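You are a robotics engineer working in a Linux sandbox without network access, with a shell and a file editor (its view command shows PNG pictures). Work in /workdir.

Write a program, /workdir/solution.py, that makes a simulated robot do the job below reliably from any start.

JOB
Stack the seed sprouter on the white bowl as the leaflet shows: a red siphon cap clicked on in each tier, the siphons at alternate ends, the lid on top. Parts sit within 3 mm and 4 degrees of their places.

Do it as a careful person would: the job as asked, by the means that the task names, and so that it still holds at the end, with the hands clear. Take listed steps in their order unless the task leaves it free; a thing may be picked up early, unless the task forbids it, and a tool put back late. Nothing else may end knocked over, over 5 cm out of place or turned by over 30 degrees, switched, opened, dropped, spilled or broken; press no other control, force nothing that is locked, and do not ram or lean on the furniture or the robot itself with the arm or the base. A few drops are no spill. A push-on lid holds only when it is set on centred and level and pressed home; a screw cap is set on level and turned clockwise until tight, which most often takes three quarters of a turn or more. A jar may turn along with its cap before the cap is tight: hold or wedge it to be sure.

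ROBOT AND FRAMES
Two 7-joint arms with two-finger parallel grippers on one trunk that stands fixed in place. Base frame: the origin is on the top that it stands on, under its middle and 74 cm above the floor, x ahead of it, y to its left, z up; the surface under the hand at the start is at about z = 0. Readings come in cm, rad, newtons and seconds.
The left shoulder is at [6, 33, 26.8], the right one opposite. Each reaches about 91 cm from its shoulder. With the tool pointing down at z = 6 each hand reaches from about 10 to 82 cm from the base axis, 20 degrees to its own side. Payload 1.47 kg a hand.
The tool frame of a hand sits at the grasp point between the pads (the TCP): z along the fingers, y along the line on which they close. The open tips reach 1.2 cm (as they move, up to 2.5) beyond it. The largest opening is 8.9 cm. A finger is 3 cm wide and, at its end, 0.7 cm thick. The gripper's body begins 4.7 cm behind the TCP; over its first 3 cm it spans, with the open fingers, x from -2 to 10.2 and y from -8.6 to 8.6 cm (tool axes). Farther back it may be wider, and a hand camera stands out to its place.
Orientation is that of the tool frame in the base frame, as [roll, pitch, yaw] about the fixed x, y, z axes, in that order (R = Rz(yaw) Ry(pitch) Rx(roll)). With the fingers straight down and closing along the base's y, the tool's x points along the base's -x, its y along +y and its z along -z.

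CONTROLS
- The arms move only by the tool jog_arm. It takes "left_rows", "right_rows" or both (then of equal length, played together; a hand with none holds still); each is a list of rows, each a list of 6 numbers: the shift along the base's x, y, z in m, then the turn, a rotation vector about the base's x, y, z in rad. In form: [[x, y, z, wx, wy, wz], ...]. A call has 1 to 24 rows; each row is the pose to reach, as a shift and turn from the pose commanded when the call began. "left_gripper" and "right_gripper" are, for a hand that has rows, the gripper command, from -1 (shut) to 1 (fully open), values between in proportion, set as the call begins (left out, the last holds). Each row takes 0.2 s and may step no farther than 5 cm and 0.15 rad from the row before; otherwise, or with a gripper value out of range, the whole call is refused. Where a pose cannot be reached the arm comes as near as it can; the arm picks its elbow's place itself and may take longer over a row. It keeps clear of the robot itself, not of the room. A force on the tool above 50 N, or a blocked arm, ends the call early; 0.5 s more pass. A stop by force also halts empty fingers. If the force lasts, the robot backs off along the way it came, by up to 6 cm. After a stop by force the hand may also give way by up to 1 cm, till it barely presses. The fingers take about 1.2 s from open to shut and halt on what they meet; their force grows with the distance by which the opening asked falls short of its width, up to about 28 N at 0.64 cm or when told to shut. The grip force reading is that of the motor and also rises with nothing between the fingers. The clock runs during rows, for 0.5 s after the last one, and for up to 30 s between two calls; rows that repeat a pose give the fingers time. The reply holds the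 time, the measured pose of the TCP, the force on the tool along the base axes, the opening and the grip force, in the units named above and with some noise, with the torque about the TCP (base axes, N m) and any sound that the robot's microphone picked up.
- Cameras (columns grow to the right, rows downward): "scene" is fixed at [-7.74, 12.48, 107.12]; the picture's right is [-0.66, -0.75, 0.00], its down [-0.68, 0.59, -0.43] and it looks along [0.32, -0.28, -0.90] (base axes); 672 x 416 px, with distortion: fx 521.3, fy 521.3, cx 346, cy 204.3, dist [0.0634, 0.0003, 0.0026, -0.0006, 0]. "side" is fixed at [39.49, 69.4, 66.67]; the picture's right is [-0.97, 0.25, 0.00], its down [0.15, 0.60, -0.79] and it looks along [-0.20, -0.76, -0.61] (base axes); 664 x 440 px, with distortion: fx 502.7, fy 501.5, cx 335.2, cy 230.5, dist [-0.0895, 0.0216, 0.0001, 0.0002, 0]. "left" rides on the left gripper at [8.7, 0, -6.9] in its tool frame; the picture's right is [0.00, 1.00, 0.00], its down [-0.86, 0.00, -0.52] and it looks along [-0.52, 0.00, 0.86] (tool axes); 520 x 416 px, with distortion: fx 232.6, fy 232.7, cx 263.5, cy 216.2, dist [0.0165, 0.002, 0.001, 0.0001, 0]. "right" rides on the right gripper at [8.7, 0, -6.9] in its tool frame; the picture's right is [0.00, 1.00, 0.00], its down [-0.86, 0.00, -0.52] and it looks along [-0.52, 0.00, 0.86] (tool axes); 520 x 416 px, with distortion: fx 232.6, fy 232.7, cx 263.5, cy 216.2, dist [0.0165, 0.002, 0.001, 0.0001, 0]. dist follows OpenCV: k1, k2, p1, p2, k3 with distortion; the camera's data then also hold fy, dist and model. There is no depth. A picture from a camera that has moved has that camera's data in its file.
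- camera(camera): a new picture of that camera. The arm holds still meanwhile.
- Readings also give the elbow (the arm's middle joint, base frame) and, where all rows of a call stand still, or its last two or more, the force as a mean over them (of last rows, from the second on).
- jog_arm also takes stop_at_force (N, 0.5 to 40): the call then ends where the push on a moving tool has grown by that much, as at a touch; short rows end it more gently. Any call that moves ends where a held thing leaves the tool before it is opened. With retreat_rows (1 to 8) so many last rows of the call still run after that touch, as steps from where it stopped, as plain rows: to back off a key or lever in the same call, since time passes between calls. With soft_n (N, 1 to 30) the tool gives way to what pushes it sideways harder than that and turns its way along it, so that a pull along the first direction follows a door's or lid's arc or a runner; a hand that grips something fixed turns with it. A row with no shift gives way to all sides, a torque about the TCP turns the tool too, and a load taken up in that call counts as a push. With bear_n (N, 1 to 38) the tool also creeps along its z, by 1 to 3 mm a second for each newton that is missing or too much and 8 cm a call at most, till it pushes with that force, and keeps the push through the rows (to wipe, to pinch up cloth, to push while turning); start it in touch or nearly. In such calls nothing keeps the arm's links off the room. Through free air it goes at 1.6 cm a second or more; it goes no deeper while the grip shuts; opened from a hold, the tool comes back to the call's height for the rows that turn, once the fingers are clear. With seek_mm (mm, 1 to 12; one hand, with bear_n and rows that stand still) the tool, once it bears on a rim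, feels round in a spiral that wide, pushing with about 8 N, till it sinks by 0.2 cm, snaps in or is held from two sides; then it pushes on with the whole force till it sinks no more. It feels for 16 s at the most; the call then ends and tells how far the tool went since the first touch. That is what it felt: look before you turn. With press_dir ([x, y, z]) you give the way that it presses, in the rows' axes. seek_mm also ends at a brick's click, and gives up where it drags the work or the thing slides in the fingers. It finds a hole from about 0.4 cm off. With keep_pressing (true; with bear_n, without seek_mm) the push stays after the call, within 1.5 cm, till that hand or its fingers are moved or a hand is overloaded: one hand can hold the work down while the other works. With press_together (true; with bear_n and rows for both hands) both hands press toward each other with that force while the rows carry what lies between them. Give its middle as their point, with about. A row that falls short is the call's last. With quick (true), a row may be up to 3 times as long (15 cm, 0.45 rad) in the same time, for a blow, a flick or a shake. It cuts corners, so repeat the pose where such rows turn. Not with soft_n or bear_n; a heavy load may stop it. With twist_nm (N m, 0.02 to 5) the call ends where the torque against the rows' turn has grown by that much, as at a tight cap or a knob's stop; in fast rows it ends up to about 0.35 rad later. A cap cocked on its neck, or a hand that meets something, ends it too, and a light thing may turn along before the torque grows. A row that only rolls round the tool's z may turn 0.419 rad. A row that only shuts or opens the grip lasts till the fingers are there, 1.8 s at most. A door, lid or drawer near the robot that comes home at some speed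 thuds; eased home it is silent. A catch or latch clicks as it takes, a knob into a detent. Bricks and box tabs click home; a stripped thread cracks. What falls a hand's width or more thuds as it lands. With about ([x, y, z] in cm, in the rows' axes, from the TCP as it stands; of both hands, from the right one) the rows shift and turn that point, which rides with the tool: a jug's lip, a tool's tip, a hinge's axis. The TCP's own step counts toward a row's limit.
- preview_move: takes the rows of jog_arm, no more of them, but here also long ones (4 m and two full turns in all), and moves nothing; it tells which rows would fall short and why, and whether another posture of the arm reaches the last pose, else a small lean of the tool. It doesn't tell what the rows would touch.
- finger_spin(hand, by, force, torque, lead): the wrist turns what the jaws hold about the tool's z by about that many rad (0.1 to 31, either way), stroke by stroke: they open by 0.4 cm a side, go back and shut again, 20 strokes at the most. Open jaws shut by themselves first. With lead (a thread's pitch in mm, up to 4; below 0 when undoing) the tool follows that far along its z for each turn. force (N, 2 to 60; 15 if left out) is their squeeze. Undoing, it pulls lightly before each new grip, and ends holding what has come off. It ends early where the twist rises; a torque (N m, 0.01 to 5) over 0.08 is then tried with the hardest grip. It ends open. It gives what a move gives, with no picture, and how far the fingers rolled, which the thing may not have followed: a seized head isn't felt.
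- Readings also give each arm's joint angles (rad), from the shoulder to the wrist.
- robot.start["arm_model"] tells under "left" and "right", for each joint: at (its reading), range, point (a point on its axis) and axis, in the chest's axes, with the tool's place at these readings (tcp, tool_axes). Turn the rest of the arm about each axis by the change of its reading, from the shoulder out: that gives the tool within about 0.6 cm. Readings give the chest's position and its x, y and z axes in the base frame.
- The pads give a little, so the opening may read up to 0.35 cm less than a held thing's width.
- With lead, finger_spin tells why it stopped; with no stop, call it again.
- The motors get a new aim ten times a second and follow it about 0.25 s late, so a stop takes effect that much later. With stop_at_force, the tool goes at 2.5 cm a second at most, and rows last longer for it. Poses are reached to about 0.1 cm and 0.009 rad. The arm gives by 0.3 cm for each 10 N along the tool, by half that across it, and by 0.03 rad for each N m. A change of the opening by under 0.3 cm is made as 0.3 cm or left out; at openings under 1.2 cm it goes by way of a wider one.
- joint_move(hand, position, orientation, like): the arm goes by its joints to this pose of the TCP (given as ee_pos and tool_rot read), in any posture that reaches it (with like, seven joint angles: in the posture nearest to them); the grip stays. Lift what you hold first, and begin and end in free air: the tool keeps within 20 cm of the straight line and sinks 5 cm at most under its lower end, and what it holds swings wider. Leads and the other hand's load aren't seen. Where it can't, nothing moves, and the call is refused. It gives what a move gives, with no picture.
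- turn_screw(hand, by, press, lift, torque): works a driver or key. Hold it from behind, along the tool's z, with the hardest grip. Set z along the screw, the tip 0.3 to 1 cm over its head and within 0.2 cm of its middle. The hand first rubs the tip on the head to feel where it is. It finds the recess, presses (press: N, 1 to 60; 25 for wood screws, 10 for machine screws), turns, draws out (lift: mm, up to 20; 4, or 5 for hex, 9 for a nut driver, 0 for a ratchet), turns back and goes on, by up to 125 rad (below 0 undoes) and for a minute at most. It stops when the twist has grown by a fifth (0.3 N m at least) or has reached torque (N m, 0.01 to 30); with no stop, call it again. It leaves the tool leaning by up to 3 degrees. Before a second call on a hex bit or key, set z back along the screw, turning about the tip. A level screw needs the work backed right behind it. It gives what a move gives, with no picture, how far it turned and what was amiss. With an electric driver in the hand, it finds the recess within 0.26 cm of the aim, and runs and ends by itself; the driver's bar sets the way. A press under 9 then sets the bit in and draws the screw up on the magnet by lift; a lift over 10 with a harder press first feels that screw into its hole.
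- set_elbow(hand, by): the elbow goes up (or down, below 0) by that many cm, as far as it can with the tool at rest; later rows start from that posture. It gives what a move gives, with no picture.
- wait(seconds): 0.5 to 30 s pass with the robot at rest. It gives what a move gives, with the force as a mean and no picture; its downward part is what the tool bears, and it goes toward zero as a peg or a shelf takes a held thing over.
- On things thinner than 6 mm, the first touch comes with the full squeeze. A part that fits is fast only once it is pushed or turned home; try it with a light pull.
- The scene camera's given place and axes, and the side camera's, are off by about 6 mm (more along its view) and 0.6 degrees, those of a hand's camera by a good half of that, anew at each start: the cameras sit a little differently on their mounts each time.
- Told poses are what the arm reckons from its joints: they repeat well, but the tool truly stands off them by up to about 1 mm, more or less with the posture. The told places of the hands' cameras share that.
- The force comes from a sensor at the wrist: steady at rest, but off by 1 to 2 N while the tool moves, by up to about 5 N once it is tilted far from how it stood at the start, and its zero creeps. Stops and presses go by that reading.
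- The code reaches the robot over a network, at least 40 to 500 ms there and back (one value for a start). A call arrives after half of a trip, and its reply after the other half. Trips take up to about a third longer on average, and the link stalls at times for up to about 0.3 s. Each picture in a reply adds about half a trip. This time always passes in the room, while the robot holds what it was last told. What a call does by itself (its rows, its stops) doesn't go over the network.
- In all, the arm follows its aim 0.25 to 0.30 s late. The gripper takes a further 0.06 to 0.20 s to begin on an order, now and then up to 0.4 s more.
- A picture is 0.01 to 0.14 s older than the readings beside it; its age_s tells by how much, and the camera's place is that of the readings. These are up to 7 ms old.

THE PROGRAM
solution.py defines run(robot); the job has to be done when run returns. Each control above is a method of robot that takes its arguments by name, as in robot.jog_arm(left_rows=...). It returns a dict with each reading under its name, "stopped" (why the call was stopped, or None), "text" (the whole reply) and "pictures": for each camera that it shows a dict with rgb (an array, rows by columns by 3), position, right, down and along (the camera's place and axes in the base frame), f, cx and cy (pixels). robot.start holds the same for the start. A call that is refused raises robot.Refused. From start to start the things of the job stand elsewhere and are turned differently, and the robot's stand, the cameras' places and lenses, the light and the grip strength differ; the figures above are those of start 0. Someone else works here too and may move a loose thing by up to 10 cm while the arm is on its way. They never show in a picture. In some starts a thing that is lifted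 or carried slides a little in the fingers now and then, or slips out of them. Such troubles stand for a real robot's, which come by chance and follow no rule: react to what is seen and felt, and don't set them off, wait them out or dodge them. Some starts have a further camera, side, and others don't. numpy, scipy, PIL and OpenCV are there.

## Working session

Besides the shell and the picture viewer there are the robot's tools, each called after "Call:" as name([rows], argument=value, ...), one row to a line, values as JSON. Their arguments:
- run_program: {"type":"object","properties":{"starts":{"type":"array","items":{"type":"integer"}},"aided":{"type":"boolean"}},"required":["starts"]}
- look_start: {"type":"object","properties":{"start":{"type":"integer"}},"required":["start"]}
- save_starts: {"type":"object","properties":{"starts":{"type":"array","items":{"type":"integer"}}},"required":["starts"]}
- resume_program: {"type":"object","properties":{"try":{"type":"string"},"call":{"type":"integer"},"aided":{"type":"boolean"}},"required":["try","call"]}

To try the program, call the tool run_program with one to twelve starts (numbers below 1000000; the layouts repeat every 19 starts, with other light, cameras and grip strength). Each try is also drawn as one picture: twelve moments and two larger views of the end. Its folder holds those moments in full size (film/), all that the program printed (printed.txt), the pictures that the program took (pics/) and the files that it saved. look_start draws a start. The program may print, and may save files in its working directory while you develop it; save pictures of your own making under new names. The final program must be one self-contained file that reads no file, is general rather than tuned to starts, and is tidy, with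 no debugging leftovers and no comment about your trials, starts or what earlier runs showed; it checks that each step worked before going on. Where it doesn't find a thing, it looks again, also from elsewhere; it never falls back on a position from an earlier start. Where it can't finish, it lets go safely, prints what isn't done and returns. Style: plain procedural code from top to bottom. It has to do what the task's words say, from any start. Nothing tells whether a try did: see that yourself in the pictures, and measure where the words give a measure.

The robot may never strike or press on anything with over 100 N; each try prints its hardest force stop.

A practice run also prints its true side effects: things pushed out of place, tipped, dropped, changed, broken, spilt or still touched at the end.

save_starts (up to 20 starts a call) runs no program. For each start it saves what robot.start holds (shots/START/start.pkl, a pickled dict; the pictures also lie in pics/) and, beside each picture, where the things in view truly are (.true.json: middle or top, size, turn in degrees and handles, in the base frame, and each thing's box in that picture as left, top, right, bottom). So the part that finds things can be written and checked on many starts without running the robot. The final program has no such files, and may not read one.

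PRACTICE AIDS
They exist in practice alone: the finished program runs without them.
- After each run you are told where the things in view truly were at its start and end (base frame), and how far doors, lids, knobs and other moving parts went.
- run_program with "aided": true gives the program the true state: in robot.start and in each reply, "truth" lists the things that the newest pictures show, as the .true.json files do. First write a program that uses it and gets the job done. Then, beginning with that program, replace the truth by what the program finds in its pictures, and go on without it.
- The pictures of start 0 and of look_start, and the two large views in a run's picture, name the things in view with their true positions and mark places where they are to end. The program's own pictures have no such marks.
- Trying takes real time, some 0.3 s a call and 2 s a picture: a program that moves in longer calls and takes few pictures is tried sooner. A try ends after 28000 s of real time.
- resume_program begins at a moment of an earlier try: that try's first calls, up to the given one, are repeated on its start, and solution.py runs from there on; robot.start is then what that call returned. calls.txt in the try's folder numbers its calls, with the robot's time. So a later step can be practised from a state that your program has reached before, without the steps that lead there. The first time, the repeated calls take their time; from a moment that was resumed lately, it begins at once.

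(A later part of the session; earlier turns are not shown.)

```bash
cd /workdir && cat src/d_look.py
```

```text
# ---------------------------------------------------------------- looking about

def busy_penalty(hand):
    """It is worth a little to go on with the arm that is at work."""
    return 0.6 * (np.abs(joints(hand) - PARKED).max() < 0.2)


def aim(target, eyes, hands=HANDS, most=22.0):
    """A plan to put a hand camera at one of these (cost, place), with the target well in its picture."""
    options = []
    for cost, place in eyes:
        sight = unit(target - place)
        for lean in (CAMERA_SLANT, 12.0, -8.0):
            for yaw in range(0, 360, 30):
                R = tool_axes(yaw, lean)
                off = np.degrees(np.arccos(min(1.0, sight @ R @ CAMERA_ALONG)))
                if off < most and sight @ R @ CAMERA_DOWN < 0.15:
                    options.append({"cost": cost + off / 50, "route": [(place - R @ CAMERA_PLACE, R)]})
    return cheapest(choose(hand, [{**option, "cost": option["cost"] + busy_penalty(hand)} for option in options],
                           WIDE, floor=SAFE_HEIGHT + 0.4) for hand in hands)


def look(plan):
    return take_picture(plan["hand"]) if plan and travel(plan) else None


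def look_down(target, height, hands=HANDS):
    eyes = [(np.hypot(x, y) / 3 + up / 5, target + [x, y, height + up])
            for x, y in ((0, 0), (3, 0), (0, 3), (0, -3), (7, 0)) for up in (0, 4)]
    return look(aim(target, eyes, hands))


def nearer_hand(item):
    return "left" if item["p"][1] > 0 else "right"


def box_round(item, reach):
    x, y, _ = item["p"]
    return x - reach, x + reach, y - reach, y + reach


def same_way(item, like):
    """These things look the same after half a turn: take the way round that is nearer to the known one."""
    return item if item["R"][:, 0] @ like["R"][:, 0] > 0 else {**item, "R": item["R"] @ turn("z", 180)}


def well_seen(item, share=0.6):
    return item is not None and item["found"] > share and item["spread"] < 0.25


def stack_top():
    return stack_parts()[-1]


def note_stack(top):
    yaw = yaw_of(top["R"]) + 180 * max(state["level"] - 1, 0)
    state["bowl"] = thing("bowl", top["p"] - UP * TIER_RISE * state["level"], turn("z", yaw))


def find_stack(view):
    """Measure the stack's top rim anew; someone may have shifted it."""
    top = stack_top()
    doubt = (1, 1, 0.1, 0.003, 0.003, 0.1)
    seen = fit([view], top, doubt, rim_only=True)
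    if not well_seen(seen, 0.75):
        view = hide(view, [state["leaflet"]])
        rough = find_trays([view], top["kind"], top["p"][2], box_round(top, 12), 1)[0]
        again = fit([view], same_way(rough, top), doubt, rim_only=True)
        seen = again if again["found"] > seen["found"] else seen
    log("   stack", seen["p"], yaw_of(seen["R"]), "shift", seen["p"] - top["p"], "found", seen["found"], seen["spread"], "tilt", tilt_of(seen["R"]), off_truth(seen))
    if not well_seen(seen, 0.55) or abs(seen["p"][2] - top["p"][2]) > 0.5:
        return False
    note_stack(seen)
    return True


def extra_views():
    """Pictures from over the corners and the middle of the table."""
    views = []
    for x, y in ((22, 40), (45, 45), (33, 0), (14, -14), (24, state["side"] + 14), (48, state["side"] + 16)):
        views.append(look_down(np.array([x, y, 0.0]), 34))
    return [view for view in views if view]


def survey(thorough=False):
    """Find roughly all that is not stacked yet; tells whether all of it was found."""
    views = extra_views() if thorough else []
    for hand in sorted(HANDS, key=busy_penalty) * 2:
        go_to(hand, LOOKOUT)
    for hand in HANDS:
        set_gap(hand, WIDE)
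        views.append(take_picture(hand))
    if state["leaflet"] is None:
        state["leaflet"] = find_leaflet(views)
        state["side"], state["end"] = find_table_ends(views)
        if state["leaflet"] is not None:
            state["front"] = state["leaflet"]["p"][0] + LEAFLET_DEPTH
    views = [hide(view, [state["leaflet"]]) for view in views]
    table = (6, state["front"] - 5, state["side"] + 3, state["end"] - 3)
    lid = find_trays(views, "lid", BOARD + DEPTH["lid"], table, 1)[0]
    state["lid"] = lid if lid["score"] > 0.55 else None
    if state["bowl"] is None:
        bowl = find_trays([hide(view, [state["lid"]]) for view in views], "bowl", BOWL_HEIGHT, table, 1)[0]
        state["bowl"] = bowl if bowl["score"] > 0.5 else None
    else:
        top = stack_top()
        rough = find_trays(views, top["kind"], top["p"][2], box_round(top, 11), 1)[0]
        if rough["score"] > 0.6 and np.linalg.norm(rough["p"] - top["p"]) > 3:
            note_stack(same_way(rough, top))
    others = [hide(view, stack_parts() + [state["lid"]]) for view in views]
    tiers = find_trays(others, "tier", BOARD + DEPTH["tier"], table, 5)
    known = [item for item in stack_parts() + [state["lid"]] if item is not None]
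    state["tiers"] = [tier for tier in tiers if tier["score"] > 0.42
                      and all(np.linalg.norm((tier["p"] - item["p"])[:2]) > 6 for item in known)][:3 - state["level"]]
    state["caps"] = []
    for view in sorted(views, key=lambda view: eye(view)[1]):
        for spot in red_spots(hide(view, stack_parts()), 1.5):
            x, y, _ = spot["p"]
            known = [cap for cap in state["caps"] if cap["source"] is not view]
            if -12 < x < state["front"] + 3 and state["side"] - 3 < y < state["end"] + 1:
                if all(np.linalg.norm(cap["p"] - spot["p"]) > 3 for cap in known):
                    state["caps"].append({**thing("cap", spot["p"], np.eye(3)), "source": view})
    log("survey", *[(t["kind"], t["p"], round(t["score"], 2)) for t in [lid] + tiers], "caps", [c["p"] for c in state["caps"]], "bowl", state["bowl"] and state["bowl"]["p"], state["side"], state["end"])
    return all_found()


def all_found():
    loose = len(state["tiers"]) + len(state["caps"]) + (state["lid"] is not None) + (state["astray"] is not None)
    return state["bowl"] is not None and loose + state["level"] + state["clicked"] + state["capped"] >= 7


def bowl_views(hand):
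    """Where to look at the bowl from: near and far, off the picture's middle, and from both long sides."""
    bowl = state["bowl"]
    outward = yaw_of(np.c_[bowl["p"] - SHOULDER[hand]])
    views = []
    for yaw, aside, height in ((130, 0, 17), (0, 11, 24), (0, -11, 24), (-130, 0, 19)):
        options = []
        for swing in (0, 20, -20, 40, -40):
            for lean in (CAMERA_SLANT, 18.0):
                R = tool_axes(outward + yaw + swing, lean)
                place = bowl["p"] + UP * height + aside * R[:, 1]
                options.append({"cost": abs(swing) / 40 + (lean < 20), "route": [(place - R @ CAMERA_PLACE, R)]})
        views.append(options)
    for side in (90, -90):
        options = []
        for swing in (0, 15, -15, 30, -30):
            for slant in (44, 36):
                R = tool_axes(yaw_of(bowl["R"]) + side + swing, CAMERA_SLANT - slant)
                route = [(bowl["p"] - R @ (22 * CAMERA_ALONG + CAMERA_PLACE), R)]
                options.append({"cost": abs(swing) / 30 + (slant < 40), "route": route})
        views.insert(1 if (yaw_of(bowl["R"]) + side - outward) % 360 < 180 else -1, options)
    return views


def calibrate(hand):
    """Learn how the hand's camera really sits, from the bowl; also see on which side the bowl's blue dot is."""
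    sightings, plans = [], bowl_views(hand)
    for options in plans:
        view = look(choose(hand, options, WIDE, floor=SAFE_HEIGHT + 0.4))
        if view is None:
            continue
        view = hide(view, [state["leaflet"], state["lid"]])
        rough = same_way(find_trays([view], "bowl", BOWL_HEIGHT, box_round(state["bowl"], 12), 1)[0], state["bowl"])
        seen = fit([view], rough, (2, 2, 1, 0.02, 0.02, 0.2), rim_only=True)
        log("   bowl", seen["p"], yaw_of(seen["R"]), rough["score"], seen["found"], seen["spread"])
        if rough["score"] > 0.4 and np.linalg.norm((rough["p"] - state["bowl"]["p"])[:2]) > 3:
            state["bowl"] = rough
            return False
        if well_seen(seen):
            sightings.append((view, seen["edges"][0]))
    if len(sightings) < 4:
        return False
    bowl, worst = fit_mount(hand, state["bowl"], sightings)
    if worst > 0.7:
        state["mount"][hand] = np.zeros(6)
        return False
    state["dot"] += sum(dot_votes(view, bowl) for view, _ in sightings)
    note_stack(bowl)
    return True


def measure_tray(view, item):
    """A loose tier or the lid in a near picture, wherever it now stands."""
    kind = item["kind"]
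    masked = hide(view, [other for other in obstacles([item]) if other["kind"] in ("leaflet", "bowl")])
    seen = fit([view], item, STANDING[kind])
    if not well_seen(seen, 0.8):
        for rough in find_trays([masked], kind, item["p"][2], box_round(item, 12), 2):
            taken = any(np.linalg.norm((rough["p"] - o["p"])[:2]) < 4 for o in obstacles([item]) if o["kind"] == kind)
            for doubt in (STANDING[kind], (3, 3, 3, 0.3, 0.3, 0.3)) if rough["score"] > 0.35 and not taken else ():
                again = fit([view], same_way(rough, item), doubt, (20, 12, 6, 3, 2, 2))
                seen = again if again["found"] > seen["found"] + 0.05 else seen
    log("  ", kind, seen["p"], yaw_of(seen["R"]), "tilt", tilt_of(seen["R"]), "shift", seen["p"] - item["p"], "found", seen["found"], seen["spread"], off_truth(seen))
    if not well_seen(seen):
        return None
    shift = np.linalg.norm((seen["p"] - item["p"])[:2])
    item.update(p=seen["p"], R=seen["R"])
    return shift


def inspect_tray(item):
    """Look at a loose tier or the lid from straight above; of a tier, also see at which end its spigot is."""
    votes = 0.0
    for height in (18, 21, 16, 24):
        view = look_down(item["p"], height, [nearer_hand(item)]) or look_down(item["p"], height)
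        shift = measure_tray(view, item) if view else None
        if shift is None or shift > 2.5:
            continue
        votes += spigot_votes(view, item) if item["kind"] == "tier" else 9.0
        if abs(votes) > 1.5:
            item["R"] = item["R"] @ turn("z", 0 if votes > 0 else 180)
            return True
    return False


def nearest_spot(view, cap, reach=12.0):
    """The red spot that is this cap, and none of the others."""
    others = [c for c in state["caps"] if c is not cap]
    spots = red_spots(hide(view, [state["leaflet"]]), cap["p"][2])
    if state["clicked"] == state["level"] or cap["p"][2] < BOWL_HEIGHT:
        spots = [s for s in spots if all(sample(hide(view, stack_parts())["free"], s["pixel"][None]) > 0)]
    spots = [s for s in spots if np.linalg.norm(s["p"] - cap["p"]) < min(
        [reach] + [max(d, 12 * (d > 2.5)) for d in (np.linalg.norm((s["p"] - c["p"])[:2]) for c in others)])]
    return min(spots, key=lambda spot: np.linalg.norm(spot["p"] - cap["p"]), default=None)


def cap_eyes(cap, views, ends):
    """Places to see a cap from: in free sight, well apart from the earlier ones and, if asked, facing an end."""
    eyes = []
    blocking = obstacles([cap])
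    for slant in (0, 20, 35, 48):
        for heading in range(0, 360, 30) if slant else (0,):
            way = turn("z", heading) @ turn("y", slant) @ UP
            line = cap["p"] + np.linspace(1.5, 16, 20)[:, None] * way
            nearest = min([np.degrees(np.arccos(min(1, way @ unit(eye(view) - cap["p"])))) for view in views] + [40])
            room = min([distance_to(item, line).min() for item in blocking] + [1.6])
            if room > 0.4 and nearest > 18:
                cost = (40 - nearest) / 12 + 2.5 * (1.6 - room) + (0 if views else slant / 30)
                cost += 6 * max(0.62 - abs(way @ cap["R"][:, 2]), 0) if ends else 0
                eyes += [(cost, cap["p"] + 19 * way), (cost + 0.5, cap["p"] + 23 * way)]
    return eyes


def inspect_cap(cap, hands=HANDS):
    """Look at a cap from several sides, till its place, its axis and its open end are sure."""
    views, spots, seen = [], [], None
    for _ in range(7):
        plan = aim(cap["p"], cap_eyes(cap, views, seen is not None), [views[0]["name"]] if views else hands)
        if plan is None and views:
            hands, views, spots = [other(views[0]["name"])], [], []
            continue
        view = look(plan)
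        spot = nearest_spot(view, cap) if view else None
        if spot is None:
            return False
        if np.linalg.norm(spot["p"] - cap["p"]) > 2.5:
            views, spots, seen = [], [], None
            cap["p"] = spot["p"]
            continue
        views, spots = views[-2:] + [view], spots[-2:] + [spot]
        if len(views) == 1:
            cap["p"] = spot["p"]
            continue
        seen = fit_cap(views, spots)
        log("   cap", seen["p"], seen["R"][:, 2], "found", seen["found"], seen["spread"], off_truth(seen))
        if not well_seen(seen, 0.7) or seen["p"][2] < 0.3:
            views, spots, seen = views[-1:], spots[-1:], None
            continue
        votes = sum(hole_votes(view, seen) for view in views)
        cap.update(p=seen["p"], R=seen["R"] @ turn("x", 0 if votes >= 0 else 180))
        if abs(votes) >= 0.8:
            return True
    return False
```

```bash
cd /workdir && cat src/e_handle.py
```

```text
# ---------------------------------------------------------------- taking and putting down

def holding(hand):
    load = state["load"][hand]
    return load is not None and HELD_GAP[load["kind"]][0] < opening(hand) < HELD_GAP[load["kind"]][1]


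def tool_for(item, load):
    """The tool pose at which a thing that sits so in the hand has this pose."""
    R = item["R"] @ load["R"].T
    return item["p"] - R @ load["p"], R


def grip(item, p, R, gap, cost=0.0):
    """The option of taking a thing at this tool pose; one that is like a failed grip costs more."""
    for place, axes, blocked in state["failed"]:
        if np.linalg.norm(place - item["p"]) < 2.0 and abs(axes[:, 1] @ R[:, 1]) > 0.9:
            cost += 4.0 if blocked else 1.0 + 1.5 * (angle_between(axes, R) < 15)
    load = in_tool(p, R, item)
    return {"cost": cost, "load": load, "gap": gap, "route": [(p, R), hover_over(p, R, gap, load)]}


def forget(item):
    state["tiers"] = [tier for tier in state["tiers"] if tier is not item]
    state["caps"] = [cap for cap in state["caps"] if cap is not item]
    state["lid"] = None if state["lid"] is item else state["lid"]


def squared(load):
    """How a thing sits in the hand once the pads have drawn it to their middle and turned it flat to them."""
    R = load["R"]
    if load["kind"] == "tier":
        k = np.abs(R[1, :2]).argmax()
        normal = R[:, k] * np.sign(R[1, k])
        touched, twist = -np.sign(load["p"][1]) * normal * ([HALF_LENGTH, HALF_WIDTH][k] - WALL / 2), np.cross(normal, [0, 1, 0])
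    else:
        touched = R[:, 2] * (load["kind"] == "lid")
        twist = np.cross(R[:, 2], unit(R[:, 2] * ([0, 1, 0] if abs(R[1, 2]) > 0.7 else [1, 0, 1])))
    rotation = Rotation.from_rotvec(twist).as_matrix()
    return thing(load["kind"], (load["p"] + touched) * [1, 0, 1] - rotation @ touched, rotation @ R)


def take(item, plan):
    """From the pose over a thing: go down, shut the fingers on it and lift it."""
    hand = plan["hand"]
    p, R = tool_for(item, plan["load"])
    over = np.r_[p[:2], pose(hand)[0][2]]
    short = lower(hand, p, R) if settle(hand, over, R) else 9.0
    blocked = short > plan.get("slack", 0.3)
    if short > 0.08:
        rise(hand, 0.1)
    if not blocked:
        set_gap(hand, 0)
        state["load"][hand] = squared(in_tool(*pose(hand), item))
        log("   shut", opening(hand), force(hand), state["load"][hand]["p"])
    if holding(hand):
        forget(item)
        state["taken"] = item
        if not (rise(hand, 1.0, pace=0.3) or jog(hand, over, pace=1.2)) and holding(hand):
            return True
    else:
        state["failed"].append((item["p"], R, blocked))
    return False


def clicked():
    return "snap" in state["heard"] or "click" in state["heard"]


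def press(hand, newtons):
    """Press down harder and harder, easing off any side load, till a click is heard or this force is reached."""
    zero = force(hand)
    for _ in range(16):
        push = force(hand) - zero
        if clicked() or push[2] > newtons - 1:
            break
        shift = np.r_[np.clip(0.02 * push[:2], -0.15, 0.15), -np.clip(0.03 * (newtons - push[2]), 0.06, 0.2)]
        stopped = call("jog_arm", **{hand + "_rows": [np.r_[shift / 100, 0, 0, 0].tolist()] * 2})["stopped"]
        log("   press", pose(hand)[0], force(hand), state["heard"])
        if stopped:
            break


def let_go(hand):
    """Open the fingers a little and draw them straight up."""
    load = state["load"][hand]
    state["load"][hand] = None
    set_gap(hand, OPEN_GAP[load["kind"]])
    rise(hand, 3.5, pace=1.0)


def free_places(kind):
    """The places where tiers or the lid once stood, and where there is room for such a thing now."""
    points = corners(kind) * [1, 1, 0] * (2.5 if kind == "cap" else 1) + UP
    return [place for place in state["places"] if (kind != "cap" or place["kind"] == "tier")
            and all(distance_to(item, placed(place, points)).min() > 0.2 for item in obstacles())]


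def put_back(hand):
    """Set down what a hand still holds, as it stood before, on a free place."""
    load = state["load"][hand]
    if holding(hand):
        come_clear(hand)
        options = []
        for place in free_places(load["kind"]):
            for yaw in range(0, 360, 30 if load["kind"] == "cap" else 180):
                if load["kind"] == "cap":
                    R = turn("z", yaw) @ state["taken"]["R"]
                    goal = thing("cap", place["p"] + UP * cap_height(R[2, 2]), R)
                else:
                    goal = thing(load["kind"], place["p"] + UP * DEPTH[load["kind"]], place["R"] @ turn("z", yaw))
                p, R = tool_for(goal, load)
                options.append({"cost": np.linalg.norm(p - pose(hand)[0]) / 30,
                                "route": [(p, R), hover_over(p, R, opening(hand), load)]})
        plan = choose(hand, options, opening(hand), load)
        if plan:
            travel(plan)
        for _ in range(8):
            p, R = pose(hand)
            if not holding(hand) or jog(hand, p - UP * 4, pace=0.2, stop_at_force=3.5):
                break
    if load is not None:
        let_go(hand)


def check_load(hand, view):
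    """See how the held thing sits in the fingers now; it may have slid."""
    item, frame = held(hand), pose(hand)
    doubt = np.array(SLIDE[item["kind"]])
    seen = fit([view], item, doubt, (6, 3, 2, 2), frame=frame)
    if seen["found"] < 0.8:
        again = fit([view], item, 3 * doubt, (36, 24, 12, 6, 3, 2, 2), frame=frame)
        seen = again if again["found"] > max(seen["found"] + 0.1, 0.7) else seen
    log("   in hand", in_tool(*frame, seen)["p"], "shift", in_tool(*frame, seen)["p"] - state["load"][hand]["p"], "turn", np.degrees(Rotation.from_matrix(frame[1].T @ seen["R"] @ item["R"].T @ frame[1]).as_rotvec()), "found", seen["found"], seen["spread"], off_truth(seen))
    if seen["found"] > 0.5:
        state["load"][hand] = in_tool(*frame, seen)
    return seen["found"] > 0.5


def look_pose(R, load):
    """Where, with these tool axes, the camera sees the stack's rim past what the hand holds."""
    top = stack_top()
    ahead, aside = unit(R[:, 0] * [1, 1, 0]), unit(R[:, 1] * [1, 1, 0])
    length, width = np.abs(np.array([ahead, aside]) @ top["R"][:, :2]) @ [HALF_LENGTH, HALF_WIDTH]
    offset = {"tier": (length - 1.5) * ahead + (width - 1.5) * np.sign(load["p"][1]) * aside + UP * 15,
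              "cap": (length - 1.5) * ahead + UP * 15, "lid": 2.0 * ahead + UP * 21}[load["kind"]]
    return top["p"] + offset - R @ CAMERA_PLACE, R


def seats(kind):
    """The ways in which the next thing of this kind may sit on the stack."""
    top = stack_top()
    if kind == "tier":
        return [tier_seat(state["level"])]
    if kind == "lid":
        return [thing("lid", top["p"] + UP * LID_PLATE, top["R"] @ turn("z", yaw)) for yaw in (0, 180)]
    return [thing("cap", placed(top, SPIGOT + UP * CAP_HALF), top["R"] @ turn("z", yaw)) for yaw in range(0, 360, 15)]


def seat_options(load):
    """Routes from a seat on the stack up to the pose for looking at it, for a thing that sits so in the hand."""
    options = []
    for way, seat in enumerate(seats(load["kind"])):
        p, R = tool_for(seat, load)
        askew = abs(R[:, 1] @ stack_top()["R"][:, 0]) if load["kind"] == "cap" else 0.0
        if askew < 0.6:
            options.append({"cost": 2 * askew, "way": way, "route": [(p, R), (p + UP * 4, R), look_pose(R, load)]})
    return options


def bring_to_stack(hand):
    """Carry the held thing to just over its seat, measuring both on the way; gives the seat, or None."""
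    for _ in range(3):
        load = state["load"][hand]
        plan = choose(hand, seat_options(load), opening(hand), spare=stack_parts())
        if not (plan and travel(plan) and holding(hand)):
            return None
        view = take_picture(hand)
        before = stack_top()["p"]
        if not (check_load(hand, view) and find_stack(hide(view, [held(hand)]))):
            return None
        if np.linalg.norm(stack_top()["p"] - before) < 1.5 and angle_between(load["R"], state["load"][hand]["R"]) < 5:
            break
    seat = seats(load["kind"])[plan["way"]]
    for _ in range(3):
        p, R = tool_for(seat, state["load"][hand])
        high = UP * (4.2 if load["kind"] == "cap" else 1.6)
        if jog(hand, np.r_[p[:2], max(pose(hand)[0][2] - 2, (p + high)[2])], R, pace=1.2) or not settle(hand, p + high, R):
            return None
        if not (holding(hand) and check_load(hand, take_picture(hand))):
            return None
        if np.linalg.norm(tool_for(seat, state["load"][hand])[0] - p) < 0.3:
            return seat
    return None


# ---------------------------------------------------------------- tiers and lid

def tray_grips(item):
    """Ways to pinch a tier's wall, best in the middle of a long side, or to hold the lid by its knob."""
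    if item["kind"] == "lid":
        local = [(abs(swing) / 10, UP * (tip_reach(2 * KNOB_RADIUS) + 0.35), yaw + swing)
                 for yaw in (90, -90) for swing in (0, 15, -15)]
    else:
        z = tip_reach(WALL) - 2.0
        local = [(abs(x) / 2, [x, side * (HALF_WIDTH - WALL / 2), z], yaw)
                 for x in (0, 2, -2, 4, -4) for side in (1, -1) for yaw in (0, 180)]
        local += [(2.5, [WALL / 2 - HALF_LENGTH, 0, z], yaw) for yaw in (90, -90)]
    return [grip(item, placed(item, np.array(p)), item["R"] @ tool_axes(yaw), OPEN_GAP[item["kind"]], cost)
            for cost, p, yaw in local]


def tray_plan(item, hand):
    """The best grip with which this hand can both take a tier or the lid and seat it."""
    options = tray_grips(item)
    onward = [(k, seat["route"]) for k, option in enumerate(options) for seat in seat_options(option["load"])]
    costs = best_postures(hand, [route for _, route in onward], 1.0, None, stack_parts(), -0.5)[0]
    for k, option in enumerate(options):
        option["cost"] += busy_penalty(hand) + min(cost for (owner, _), cost in zip(onward, costs) if owner == k)
    return choose(hand, [option for option in options if option["cost"] < np.inf], OPEN_GAP[item["kind"]], spare=[item])


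def take_tray(item):
    """Pick up a tier or the lid; gives the hand that holds it, or None."""
    if not inspect_tray(item):
        return None
    for _ in range(3):
        plan = cheapest(tray_plan(item, hand) for hand in HANDS)
        log("  grip", plan and (plan["hand"], plan["cost"], plan["load"]["p"], plan["posture"]))
        if plan is None or not travel(plan):
            return None
        set_gap(plan["hand"], plan["gap"])
        shift = measure_tray(take_picture(plan["hand"]), item)
        if shift is None:
            return None
        if shift < 1.0:
            if tilt_of(item["R"]) < 2 and item["p"][2] < BOARD + DEPTH[item["kind"]] + 0.5:
                state["places"].append({**item, "p": item["p"] - UP * DEPTH[item["kind"]]})
            return plan["hand"] if take(item, plan) else None
    return None


def nest(hand):
    """Lower the held tier or lid till its foot is inside the rim below, and let go of it."""
    for nudge in ((0, 0), (0, 0), (0.12, 0.1), (-0.12, -0.1), (0.12, -0.1), (-0.12, 0.1)):
        seat = bring_to_stack(hand)
        if seat is None:
            return False
        p, R = tool_for(moved(seat, np.r_[nudge, np.zeros(4)]), state["load"][hand])
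        settle(hand, p + UP * 1.3, R)
        short = lower(hand, p - UP * 0.4, R) - 0.4
        log("  nest", short, state["read"][hand + "_ft_torque"])
        if not holding(hand):
            return False
        if -0.35 < short < 0.22:
            let_go(hand)
            return True
        rise(hand, 3.0)
    return False


def on_stack(kind, view):
    """The tier or lid that lies on the stack, if one does, and whether it is seated there."""
    seat = seats(kind)[0]
    seen = fit([view], seat, (1, 1, 0.5, 0.05, 0.05, 0.1), rim_only=True)
    if not well_seen(seen, 0.8):
        rough = find_trays([view], kind, seat["p"][2], box_round(seat, 7), 1)[0]
        again = fit([view], same_way(rough, seat), (2, 2, 1.5, 0.2, 0.2, 0.2), (20, 12, 6, 3, 2, 2))
        seen = again if again["found"] > seen["found"] + 0.05 else seen
    off = in_tool(seat["p"], seat["R"], seen)
    log("  on stack", kind, off["p"], "yaw", yaw_of(off["R"]), "tilt", tilt_of(seen["R"]), "found", seen["found"], seen["spread"], off_truth(seen))
    if not well_seen(seen) or off["p"][2] < -2.0:
        return None, False
    seated = abs(off["p"][2]) < 0.25 and tilt_of(seen["R"]) < 1.6 and np.linalg.norm(off["p"][:2]) < 1.0
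    return seen, seated and (kind == "lid" or spigot_votes(view, seen) > -1)


def check_top(kind, hands=HANDS):
    """Look whether the next tier, or the lid, sits on the stack as it should; one that lies askew is noted as loose."""
    view = look_down(seats(kind)[0]["p"], 18, hands) or look_down(seats(kind)[0]["p"], 18)
    seen, seated = on_stack(kind, view) if view else (None, False)
    state["astray"] = None if seated else seen
    if seated and kind == "tier":
        state["level"] += 1
        note_stack(seen)
    return seated


def stack_tier(attempt):
    """Stack the next tier; the one nearest to the caps goes first, which makes room for handling them."""
    caps = np.mean([cap["p"] for cap in state["caps"]] or [np.zeros(3)], axis=0)
    tiers = sorted(state["tiers"], key=lambda tier: np.linalg.norm(tier["p"] - caps))
    hand = take_tray(state["astray"] or tiers[attempt // 2 % len(tiers)]) if tiers else None
    return hand is not None and nest(hand) and check_top("tier", [hand])


def close_lid(attempt):
    hand = take_tray(state["lid"]) if state["lid"] else None
    return hand is not None and nest(hand) and check_top("lid", [hand])
```

```bash
cd /workdir && cat src/f_caps.py src/g_run.py; cat dev_wrap.py build.py dev_sub.py dev_tape.py dev_env.py
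```

```text
# ---------------------------------------------------------------- caps

def cap_height(upward):
    """How high a cap's middle is over its lowest point, given the upward part of its axis."""
    return CAP_RADIUS * np.sqrt(max(1 - upward ** 2, 0)) + CAP_HALF * abs(upward)


def pad_place(axis, leans, aside=0.0):
    """Where in the tool frame to hold a cap so that the finger tips stay off the table at both leans.

    Also gives how firm that hold is, from 0 to 1.
    """
    tip = tip_reach(2 * CAP_RADIUS)
    x, z = np.meshgrid(np.arange(-2, 2.01, 0.05), tip + np.arange(-1.2, 1.2, 0.05))
    middle = np.stack([x, 0 * x, z], -1).reshape(-1, 3)
    points = middle[:, None] + np.linspace(-CAP_HALF, CAP_HALF, 23)[:, None] * axis
    depth = np.minimum(PAD_HALF - np.abs(points[..., 0]), tip - points[..., 2])
    firm = np.clip(depth / 0.4, 0, 1).mean(1) - (0.3 if aside else 0.02) * np.abs(middle[:, 0] - aside)
    for lean, spare in zip(leans, (0.12, -0.05)):
        up = tool_axes(0, lean)[2]
        firm[tip * up[2] - PAD_HALF * abs(up[0]) - middle @ up + cap_height(axis @ up) < spare] = -1
    return middle[firm.argmax()], firm.max()


def upright_lean(axis):
    """The lean of the tool at which a cap with this axis in the tool frame stands upright."""
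    return np.degrees(np.arctan2(axis[0], -axis[2]))


def cap_grips(cap):
    """Ways to take a cap in order to stand it up, or else to lay it down in a better place."""
    axis = cap["R"][:, 2]
    heading = np.degrees(np.arctan2(axis[1], axis[0]))
    yaws = range(0, 360, 30) if abs(axis[2]) > 0.96 else (heading, heading + 180)
    options, holds = [], {}
    for lean in (-40, -30, -15, 0, 15, 30, 45, 50, 60):
        for yaw in yaws:
            R = tool_axes(yaw, lean)
            standing = upright_lean(axis @ R)
            for cost, stands, then in ((0, True, standing), (4, False, wrap(standing + 90)), (4, False, wrap(standing - 90))):
                for aside in (0.0, 0.9, -0.9) if lean == then == 0 else (0.0,):
                    if -41 < then < 61:
                        key = (lean, round(then), stands, aside, round(standing))
                        holds[key] = holds.get(key) or pad_place(axis @ R, (lean, then), aside)
                        middle, firm = holds[key]
                        if firm > 0.15:
                            extra = 1 - firm + 2 * abs(aside) + max(-30 - min(lean, then), 0) / 20
                            options.append({**grip(cap, cap["p"] - R @ middle, R, OPEN_GAP["cap"], cost + extra),
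                                            "stands": stands, "then": round(then)})
    for yaw in (heading + 90, heading - 90) if abs(axis[2]) < 0.26 else ():
        for lean, aside in ((0, 0.0), (0, 0.9), (0, -0.9), (25, 0.0), (-20, 0.0)):
            R = tool_axes(yaw, lean)
            middle = pad_place(axis @ R, (lean, lean), aside)[0]
            options.append({**grip(cap, cap["p"] - R @ middle, R, 3.6, 5.0 + 2 * abs(aside) + abs(lean) / 25),
                            "stands": False, "then": lean, "slack": 1.0 if lean == 0 else 0.3})
    return options


def set_down_plan(hand, load, lean, spare):
    """Where to set a held cap down at this lean; a lying one has to lie so that it can be stood up from there."""
    options, onward = [], []
    for place in free_places("cap") or state["places"][:1]:
        for yaw in range(0, 360, 30):
            R = tool_axes(yaw, lean)
            axis = R @ load["R"][:, 2]
            goal = thing("cap", place["p"] + UP * cap_height(axis[2]), R @ load["R"])
            p = goal["p"] - R @ load["p"]
            options.append({"cost": 0.0, "route": [(p, R), hover_over(p, R, OPEN_GAP["cap"], load)]})
            for swing, later in ((180, 55), (0, -30)):
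                R = tool_axes(np.degrees(np.arctan2(axis[1], axis[0])) + swing, later)
                onward.append([(goal["p"] + UP * 0.6 - 2 * R[:, 2], R)])
    if options and axis[2] < 0.7:
        costs = best_postures(hand, onward, OPEN_GAP["cap"], None, spare, -0.5)[0].reshape(-1, 2).min(1)
        options = [{**option, "cost": min(cost, 5.0)} for option, cost in zip(options, costs)]
    return choose(hand, options, OPEN_GAP["cap"], spare=spare)


def regrasp_plan(cap, hand):
    """The best way for this hand to take a cap and set it down nearer to upright."""
    options = cap_grips(cap)
    costs, postures = best_postures(hand, [option["route"] for option in options], 3.4, None, [cap], -0.5)
    costs += [option["cost"] + busy_penalty(hand) for option in options]
    best, onward = None, {}
    for k in np.argsort(costs):
        if costs[k] + 0.3 > (best["cost"] if best else 1e3):
            break
        option = options[k]
        key = (option["then"], *np.round(option["load"]["R"][:, 2], 1))
        if key not in onward:
            onward[key] = set_down_plan(hand, option["load"], option["then"], [cap])
        if onward[key]:
            best = cheapest([best, {**option, "cost": costs[k] + onward[key]["cost"], "hand": hand, "posture": postures[k]}])
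    return best


def direct_plan(cap, hand):
    """The best way for this hand to take an upright cap from above and bring it to its spigot."""
    if cap["R"][2, 2] < 0.96:
        return None
    p = cap["p"] + UP * (tip_reach(2 * CAP_RADIUS) - 0.2)
    options = [grip(cap, p, tool_axes(yaw), OPEN_GAP["cap"], busy_penalty(hand)) for yaw in range(0, 360, 15)]
    onward = choose(hand, seat_options(options[0]["load"]), 2 * CAP_RADIUS, spare=stack_parts())
    plan = choose(hand, options, OPEN_GAP["cap"], spare=[cap]) if onward else None
    return plan and {**plan, "cost": plan["cost"] + onward["cost"]}


def take_cap(cap, plan):
    """Go over a cap, see that it is still there, and pick it up."""
    hand = plan["hand"]
    if not travel(plan):
        return False
    set_gap(hand, plan["gap"])
    seen = fit([take_picture(hand)], cap, (0.2, 0.2, 0.08, 0.002, 0.002, 0.03), (8, 4, 2, 2), frame=(cap["p"], np.eye(3)))
    log("   cap from hover", seen["p"] - cap["p"], "found", seen["found"], off_truth(seen))
    if seen["found"] < 0.45 or np.linalg.norm(seen["p"] - cap["p"]) > 0.7:
        state["failed"].append((cap["p"], pose(hand)[1], False))
        return False
    cap.update(p=seen["p"], R=seen["R"])
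    return take(cap, plan)


def set_cap_down(hand, lean):
    """Set the held cap down on a free place at this lean of the tool; gives the cap as it should then be."""
    plan = set_down_plan(hand, state["load"][hand], lean, [])
    if not (plan and travel(plan) and holding(hand)):
        return None
    p, R = plan["route"][0]
    short = lower(hand, p - UP * 0.6, R, touch=3.0) - 0.6
    log("  set down", short, opening(hand))
    if not holding(hand) or short > 1.0:
        return None
    rise(hand, 0.05)
    cap = held(hand)
    let_go(hand)
    state["caps"].append(cap)
    return cap


def set_on_spigot(hand):
    """Slip the held cap over the top tier's spigot and let go of it there."""
    state["heard"] = ""
    for _ in range(3):
        seat = bring_to_stack(hand)
        if seat is None:
            break
        p, R = tool_for(seat, state["load"][hand])
        settle(hand, p + UP * 3.0, R)
        if not jog(hand, p + UP * 1.7, R, pace=0.15, stop_at_force=3.5):
            lower(hand, p - UP * 0.3, R)
        log("  cap touch", pose(hand)[0] - p, force(hand))
        if holding(hand) and pose(hand)[0][2] - p[2] > 0.6:
            call("jog_arm", **{hand + "_rows": [[0.0] * 6] * 4}, bear_n=10, seek_mm=4)
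            log("  seek", pose(hand)[0] - p, force(hand))
        if not holding(hand):
            break
        if pose(hand)[0][2] - p[2] < 0.6:
            let_go(hand)
            return True
        rise(hand, 3.0)
    return False


def press_cap():
    """Press the cap on the spigot with the shut finger tips till it clicks home."""
    tips = thing("cap", UP * (tip_reach(0) + CAP_HALF), tool_axes(0))
    plan = cheapest(choose(hand, [{**option, "cost": option["cost"] + busy_penalty(hand)} for option in seat_options(tips)],
                           0.0, spare=stack_parts()) for hand in HANDS)
    if not (plan and travel(plan)):
        return
    hand = plan["hand"]
    set_gap(hand, 0)
    if find_stack(take_picture(hand)):
        p, R = tool_for(seats("cap")[plan["way"]], tips)
        if settle(hand, p + UP * 2.0, R) and 0.1 < lower(hand, p - UP * 0.5, R) < 1.7:
            press(hand, 46)
        rise(hand, 5.0, pace=0.8)


def cap_in_tier():
    """Look into the top tier: gives the cap that is in it, if any, and whether that is on the spigot."""
    top = stack_top()
    view = look_down(placed(top, np.array([2.0, 0, 0])), 18)
    if view is None or not find_stack(view):
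        return None, False
    top = stack_top()
    for spot in red_spots(view, top["p"][2] - 1.8):
        where = (spot["p"] - top["p"]) @ top["R"]
        if across_outline(where) < 0:
            log("  cap in tier", where, spot["area"])
            return thing("cap", spot["p"], np.eye(3)), np.linalg.norm((where - SPIGOT)[:2]) < 0.45
    return None, False


def bring_cap(cap):
    """Take a cap, set it down and take it again till it stands upright in the hand; then set it on the spigot."""
    hands = HANDS
    for _ in range(5):
        if cap is None or not inspect_cap(cap, hands):
            break
        plan = cheapest(direct_plan(cap, hand) for hand in HANDS) or cheapest(regrasp_plan(cap, hand) for hand in HANDS)
        log("  cap plan", plan and (plan["hand"], round(plan["cost"], 2), plan.get("stands"), plan.get("then"), plan["load"]["p"], plan["load"]["R"][:, 2], plan["posture"]))
        if plan is None or not take_cap(cap, plan):
            break
        if "then" not in plan:
            return set_on_spigot(plan["hand"])
        cap, hands = set_cap_down(plan["hand"], plan["then"]), [plan["hand"]]
    return False


def fit_siphon(attempt):
    """Set a cap on the top tier's spigot and click it home."""
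    caps = sorted(state["caps"], key=lambda cap: np.linalg.norm(cap["p"] - stack_top()["p"]))
    if caps and not state["capped"]:
        state["capped"] = bring_cap(state["astray"] or caps[attempt // 3 % len(caps)])
    if state["capped"] and not clicked():
        press_cap()
    if not (state["capped"] and cap_in_tier()[1] and clicked()):
        return False
    state.update(clicked=state["clicked"] + 1, capped=False, heard="")
    return True
# ---------------------------------------------------------------- the job

def look_again(kind):
    """After a failed step: put down what is held and find everything anew; tells whether the step is done after all."""
    for hand in HANDS:
        put_back(hand)
    survey()
    if kind == "cap":
        cap, state["capped"] = cap_in_tier()
        state["astray"] = None if state["capped"] else cap
    elif kind is not None and check_top(kind):
        return True
    if not all_found():
        survey(thorough=True)
    if state["astray"] is not None:
        astray = state["astray"]
        for item in obstacles():
            if item["kind"] == kind and np.linalg.norm((item["p"] - astray["p"])[:2]) < (2 if kind == "cap" else 7):
                forget(item)
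        if kind == "lid":
            state["lid"] = astray
        else:
            state[kind + "s"].append(astray)
    return False


def persist(step, kind, tries):
    """Try a step till it is seen to have worked."""
    for attempt in range(tries):
        log("STEP", step.__name__, attempt, "level", state["level"])
        try:
            if step(attempt) or look_again(kind):
                state["astray"] = None
                return True
        except state["robot"].Refused as refusal:
            print("A call was refused:", refusal)
    return False


def get_ready(attempt):
    """Find the parts, learn how the hand cameras sit, and see which way round the bowl stands."""
    if attempt == 0 and not survey():
        return False
    for hand in HANDS:
        if state["bowl"] is None or not (state["mount"][hand].any() or calibrate(hand)):
            return False
    log("dot", state["dot"])
    if state["dot"] < 0:
        state["bowl"]["R"] = state["bowl"]["R"] @ turn("z", 180)
    return True


def run(robot):
    state.update(robot=robot, read=dict(robot.start), wood={}, mount={hand: np.zeros(6) for hand in HANDS},
                 load={hand: None for hand in HANDS}, bowl=None, leaflet=None, lid=None, tiers=[], caps=[],
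                 level=0, clicked=0, capped=False, dot=0.0, heard="", astray=None, taken=None, places=[], failed=[])
    # Till the walls are seen, the arms go no farther out than they stand at the start.
    centres, radii = robot_balls("right", joints("right"), WIDE)[:2]
    state.update(front=62.0, side=min(-47.0, (centres[0, :, 1] - radii).min() - 0.5))
    steps = [("finding the parts", get_ready, None, 5)]
    for number in (1, 2, 3):
        steps += [(f"tier {number}", stack_tier, "tier", 8), (f"the cap of tier {number}", fit_siphon, "cap", 12)]
    steps.append(("the lid", close_lid, "lid", 8))
    while steps and persist(*steps[0][1:]):
        steps.pop(0)
    try:
        for hand in sorted(HANDS, key=busy_penalty):
            put_back(hand)
            go_to(hand, LOOKOUT)
    except robot.Refused as refusal:
        print("A call was refused:", refusal)
    print("Not done: " + ", ".join(step[0] for step in steps) + "." if steps else "The sprouter is stacked.")

# ---- development harness (not part of the final program)
import pickle as _pickle, time as _time, traceback as _tb
np.set_printoptions(precision=2, suppress=True, linewidth=220, legacy="1.25")
class _Rec:
    def __init__(self, robot):
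        self._r = robot; self.start = robot.start; self.Refused = robot.Refused; self.tape = []; self.truth = robot.start.get('truth')
        self._keep('start', {}, robot.start)
    def _keep(self, name, kw, reply):
        r = {k: v for k, v in reply.items() if k != 'pictures'}
        r['pictures'] = {c: {k: (v if k != 'rgb' else int(v.astype(np.int64).sum())) for k, v in p.items()} for c, p in (reply.get('pictures') or {}).items()}
        self.tape.append((name, kw, r))
    def __getattr__(self, name):
        f = getattr(self._r, name)
        def g(**kw):
            try: reply = f(**kw)
            except self.Refused as e:
                self.tape.append((name, kw, str(e))); raise
            self._keep(name, kw, reply)
            if name == 'camera': self.truth = reply.get('truth')
            if reply.get('stopped') and 'stop_at_force' not in kw: log('   STOPPED', name, reply['stopped'])
            if 'heard' in reply.get('text', ''): log('   HEARD', [l for l in reply['text'].split('\n') if 'heard' in l], reply.get('heard'))
            return reply
        return g
def log(*a):
    r = state.get('robot')
    print('[%d %.0fs]' % (len(r.tape) - 1, state['read'].get('clock', 0)) if hasattr(r, 'tape') else '', *[round(float(x), 2) if isinstance(x, (float, np.floating)) else x for x in a], flush=True)
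def off_truth(item):
    t = getattr(state['robot'], 'truth', None)
    if not t: return ''
    name, dz = {'bowl': ('drip bowl', 2.4), 'tier': ('sprouting tier', 2), 'lid': ('sprouter lid', -0.55), 'cap': ('siphon cap', 0)}[item['kind']]
    mid = item['p'] - item['R'][:, 2] * dz
    c = [x for x in t if x['name'] == name]
    if not c: return ''
    x = min(c, key=lambda x: np.linalg.norm(mid - x['centre']))
    return 'ERR %s yaw %.0f tilt %s' % (mid - x['centre'], wrap(yaw_of(item['R']) - x['yaw']) if item['kind'] != 'cap' else 0, x['tilt'])
_run = run
def run(robot):
    rec = _Rec(robot); t0 = _time.process_time()
    try: _run(rec)
    except Exception: print(_tb.format_exc())
    finally:
        print('cpu', round(_time.process_time() - t0, 1))
        if getattr(robot, 'replaying', 0) is not True: _pickle.dump(rec.tape, open('tape.pkl', 'wb'))
import sys,glob,re
mode=sys.argv[1]
parts=[open(f).read().rstrip('\n') for f in sorted(glob.glob('/workdir/src/[a-z]_*.py'))]
text='\n\n\n'.join(parts)+'\n'
if mode=='dev':
    for f in sys.argv[2:]: text+='\n\n'+open(f).read()
    text+=open('/workdir/dev_wrap.py').read()
else:
    text=''.join(l for l in text.splitlines(True) if not l.lstrip().startswith('log('))
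compile(text,'solution.py','exec')
open('/workdir/solution.py','w').write(text)
print(mode,len(text.splitlines()),'lines')
def sub(path,old,new):
    path='/workdir/src/'+path
    s=open(path).read()
    assert s.count(old)==1,(path,s.count(old),old)
    open(path,'w').write(s.replace(old,new))
def cut(path,start,end,new):
    path='/workdir/src/'+path
    s=open(path).read()
    assert s.count(start)==1,(path,s.count(start),start)
    a=s.index(start); b=s.index(end,a+1) if end else len(s)
    open(path,'w').write(s[:a]+new+s[b:])
from dev_env import *
import re,os
def load_run(d):
    d=glob.glob(f'/workdir/runs/{d}*')[0]
    tape=pickle.load(open(d+'/tape.pkl','rb'))
    pngs=[f for f in sorted(glob.glob(d+'/pics/*.png'),key=lambda f:int(os.path.basename(f).split('_')[0])) if not os.path.basename(f).startswith('000_')]
    k=0; shots={}; read={}
    for n,(name,kw,r) in enumerate(tape):
        if isinstance(r,str): continue
        if name!='camera': read={**read,**r}
        else:
            shots[n]=dict(file=pngs[k],cam=kw['camera'],shot=r['pictures'][kw['camera']],read=read,truth=r.get('truth')); k+=1
    mounts={'left':np.zeros(6),'right':np.zeros(6)}
    for l in open(d+'/printed.txt'):
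        m=re.search(r'mount (\w+) \[(.*?)\] \[(.*?)\]',l)
        if m: mounts[m[1]]=np.r_[[float(x) for x in m[2].split()],np.radians([float(x) for x in m[3].split()])]
    run=dict(dir=d,tape=tape,shots=shots,mounts=mounts,wood={})
    for h in HANDS:
        get_view(run,min(n for n in shots if shots[n]['cam']==h))
    return run
def get_view(run,n):
    s=run['shots'][n]; state.update(read=dict(s['read']),mount=run['mounts'],wood=run['wood'])
    rgb=cv2.imread(s['file'])[...,::-1]
    assert int(rgb.astype(np.int64).sum())==s['shot']['rgb'],(n,s['file'])
    v=read_picture(s['cam'],{**s['shot'],'rgb':rgb}); v['rgb']=rgb; v['truth']=[true_thing(t) for t in s['truth'] or []]
    return v
def draw(v,items=(),edges=None,S=2,gain=1.0,mask=True):
    im=cv2.resize(np.clip(v['rgb'][...,::-1]*gain,0,255).astype(np.uint8),None,fx=S,fy=S,interpolation=cv2.INTER_CUBIC)
    P=lambda px:np.round(((px+0.5)*S-0.5)*16).astype(np.int32)
    if mask:
        cs,_=cv2.findContours(cv2.resize(v['free'],None,fx=S,fy=S,interpolation=cv2.INTER_NEAREST).astype(np.uint8),cv2.RETR_LIST,cv2.CHAIN_APPROX_SIMPLE); cv2.drawContours(im,cs,-1,(255,128,0),1)
    for it,col in zip(items,[(0,255,255),(255,0,255),(255,255,0),(0,0,255)]*3):
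        c=corners(it['kind']); n=32 if it['kind']=='cap' else 28
        for ring in c.reshape(-1,n,3):
            ring=np.vstack([np.linspace(a,b,6) for a,b in zip(ring,np.roll(ring,-1,0))])
            for q in P(project(v,placed(it,ring)))[::2]: cv2.circle(im,tuple(int(x) for x in q),8,col,-1,cv2.LINE_AA,4)
    if edges is not None:
        for q in P(edges[1]): cv2.circle(im,tuple(int(x) for x in q),24,(0,0,255),-1,cv2.LINE_AA,4)
    return im
def near(v,kind,p):
    return min([t for t in v['truth'] if t['kind']==kind],key=lambda t:np.linalg.norm(t['p']-p))
import sys,pickle,time,glob,json
import numpy as np
from dev_cam import truth
np.set_printoptions(precision=2,suppress=True,linewidth=200,legacy="1.25")
def log(*a): print(*a)
def off_truth(i): return ''
for f in sorted(glob.glob('/workdir/src/[a-z]_*.py')): exec(compile(open(f).read(),f,'exec'))
def true_thing(t):
    c=np.array(t['centre'],float); R=turn('z',t['yaw']); n=t['name']
    if n=='drip bowl': return thing('bowl',c+UP*2.4,R)
    if n=='sprouting tier': return thing('tier',c+UP*2,R)
    if n=='sprouter lid': return thing('lid',c-UP*0.55,R)
    if n=='siphon cap': return thing('cap',c,R@turn('y',t['tilt']))
    if 'leaflet' in n:
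        R=turn('z',t['yaw']+90); return thing('leaflet',c*[1,1,0]-R[:,0]*9.65,R)
    return thing(n,c,R)
def set_truth(ts):
    T=[true_thing(t) for t in ts]; g=lambda k:[t for t in T if t['kind']==k]
    b=g('siphon board')[0]['p']
    state.update(bowl=g('bowl')[0],level=0,tiers=g('tier'),caps=g('cap'),lid=g('lid')[0],leaflet=g('leaflet')[0],front=b[0]+37.3,side=b[1]-35,load={'left':None,'right':None})
def setup(s):
    st=pickle.load(open(f'/workdir/shots/{s}/start.pkl','rb')); state['read']=dict(st); set_truth(truth(s)); return st
```

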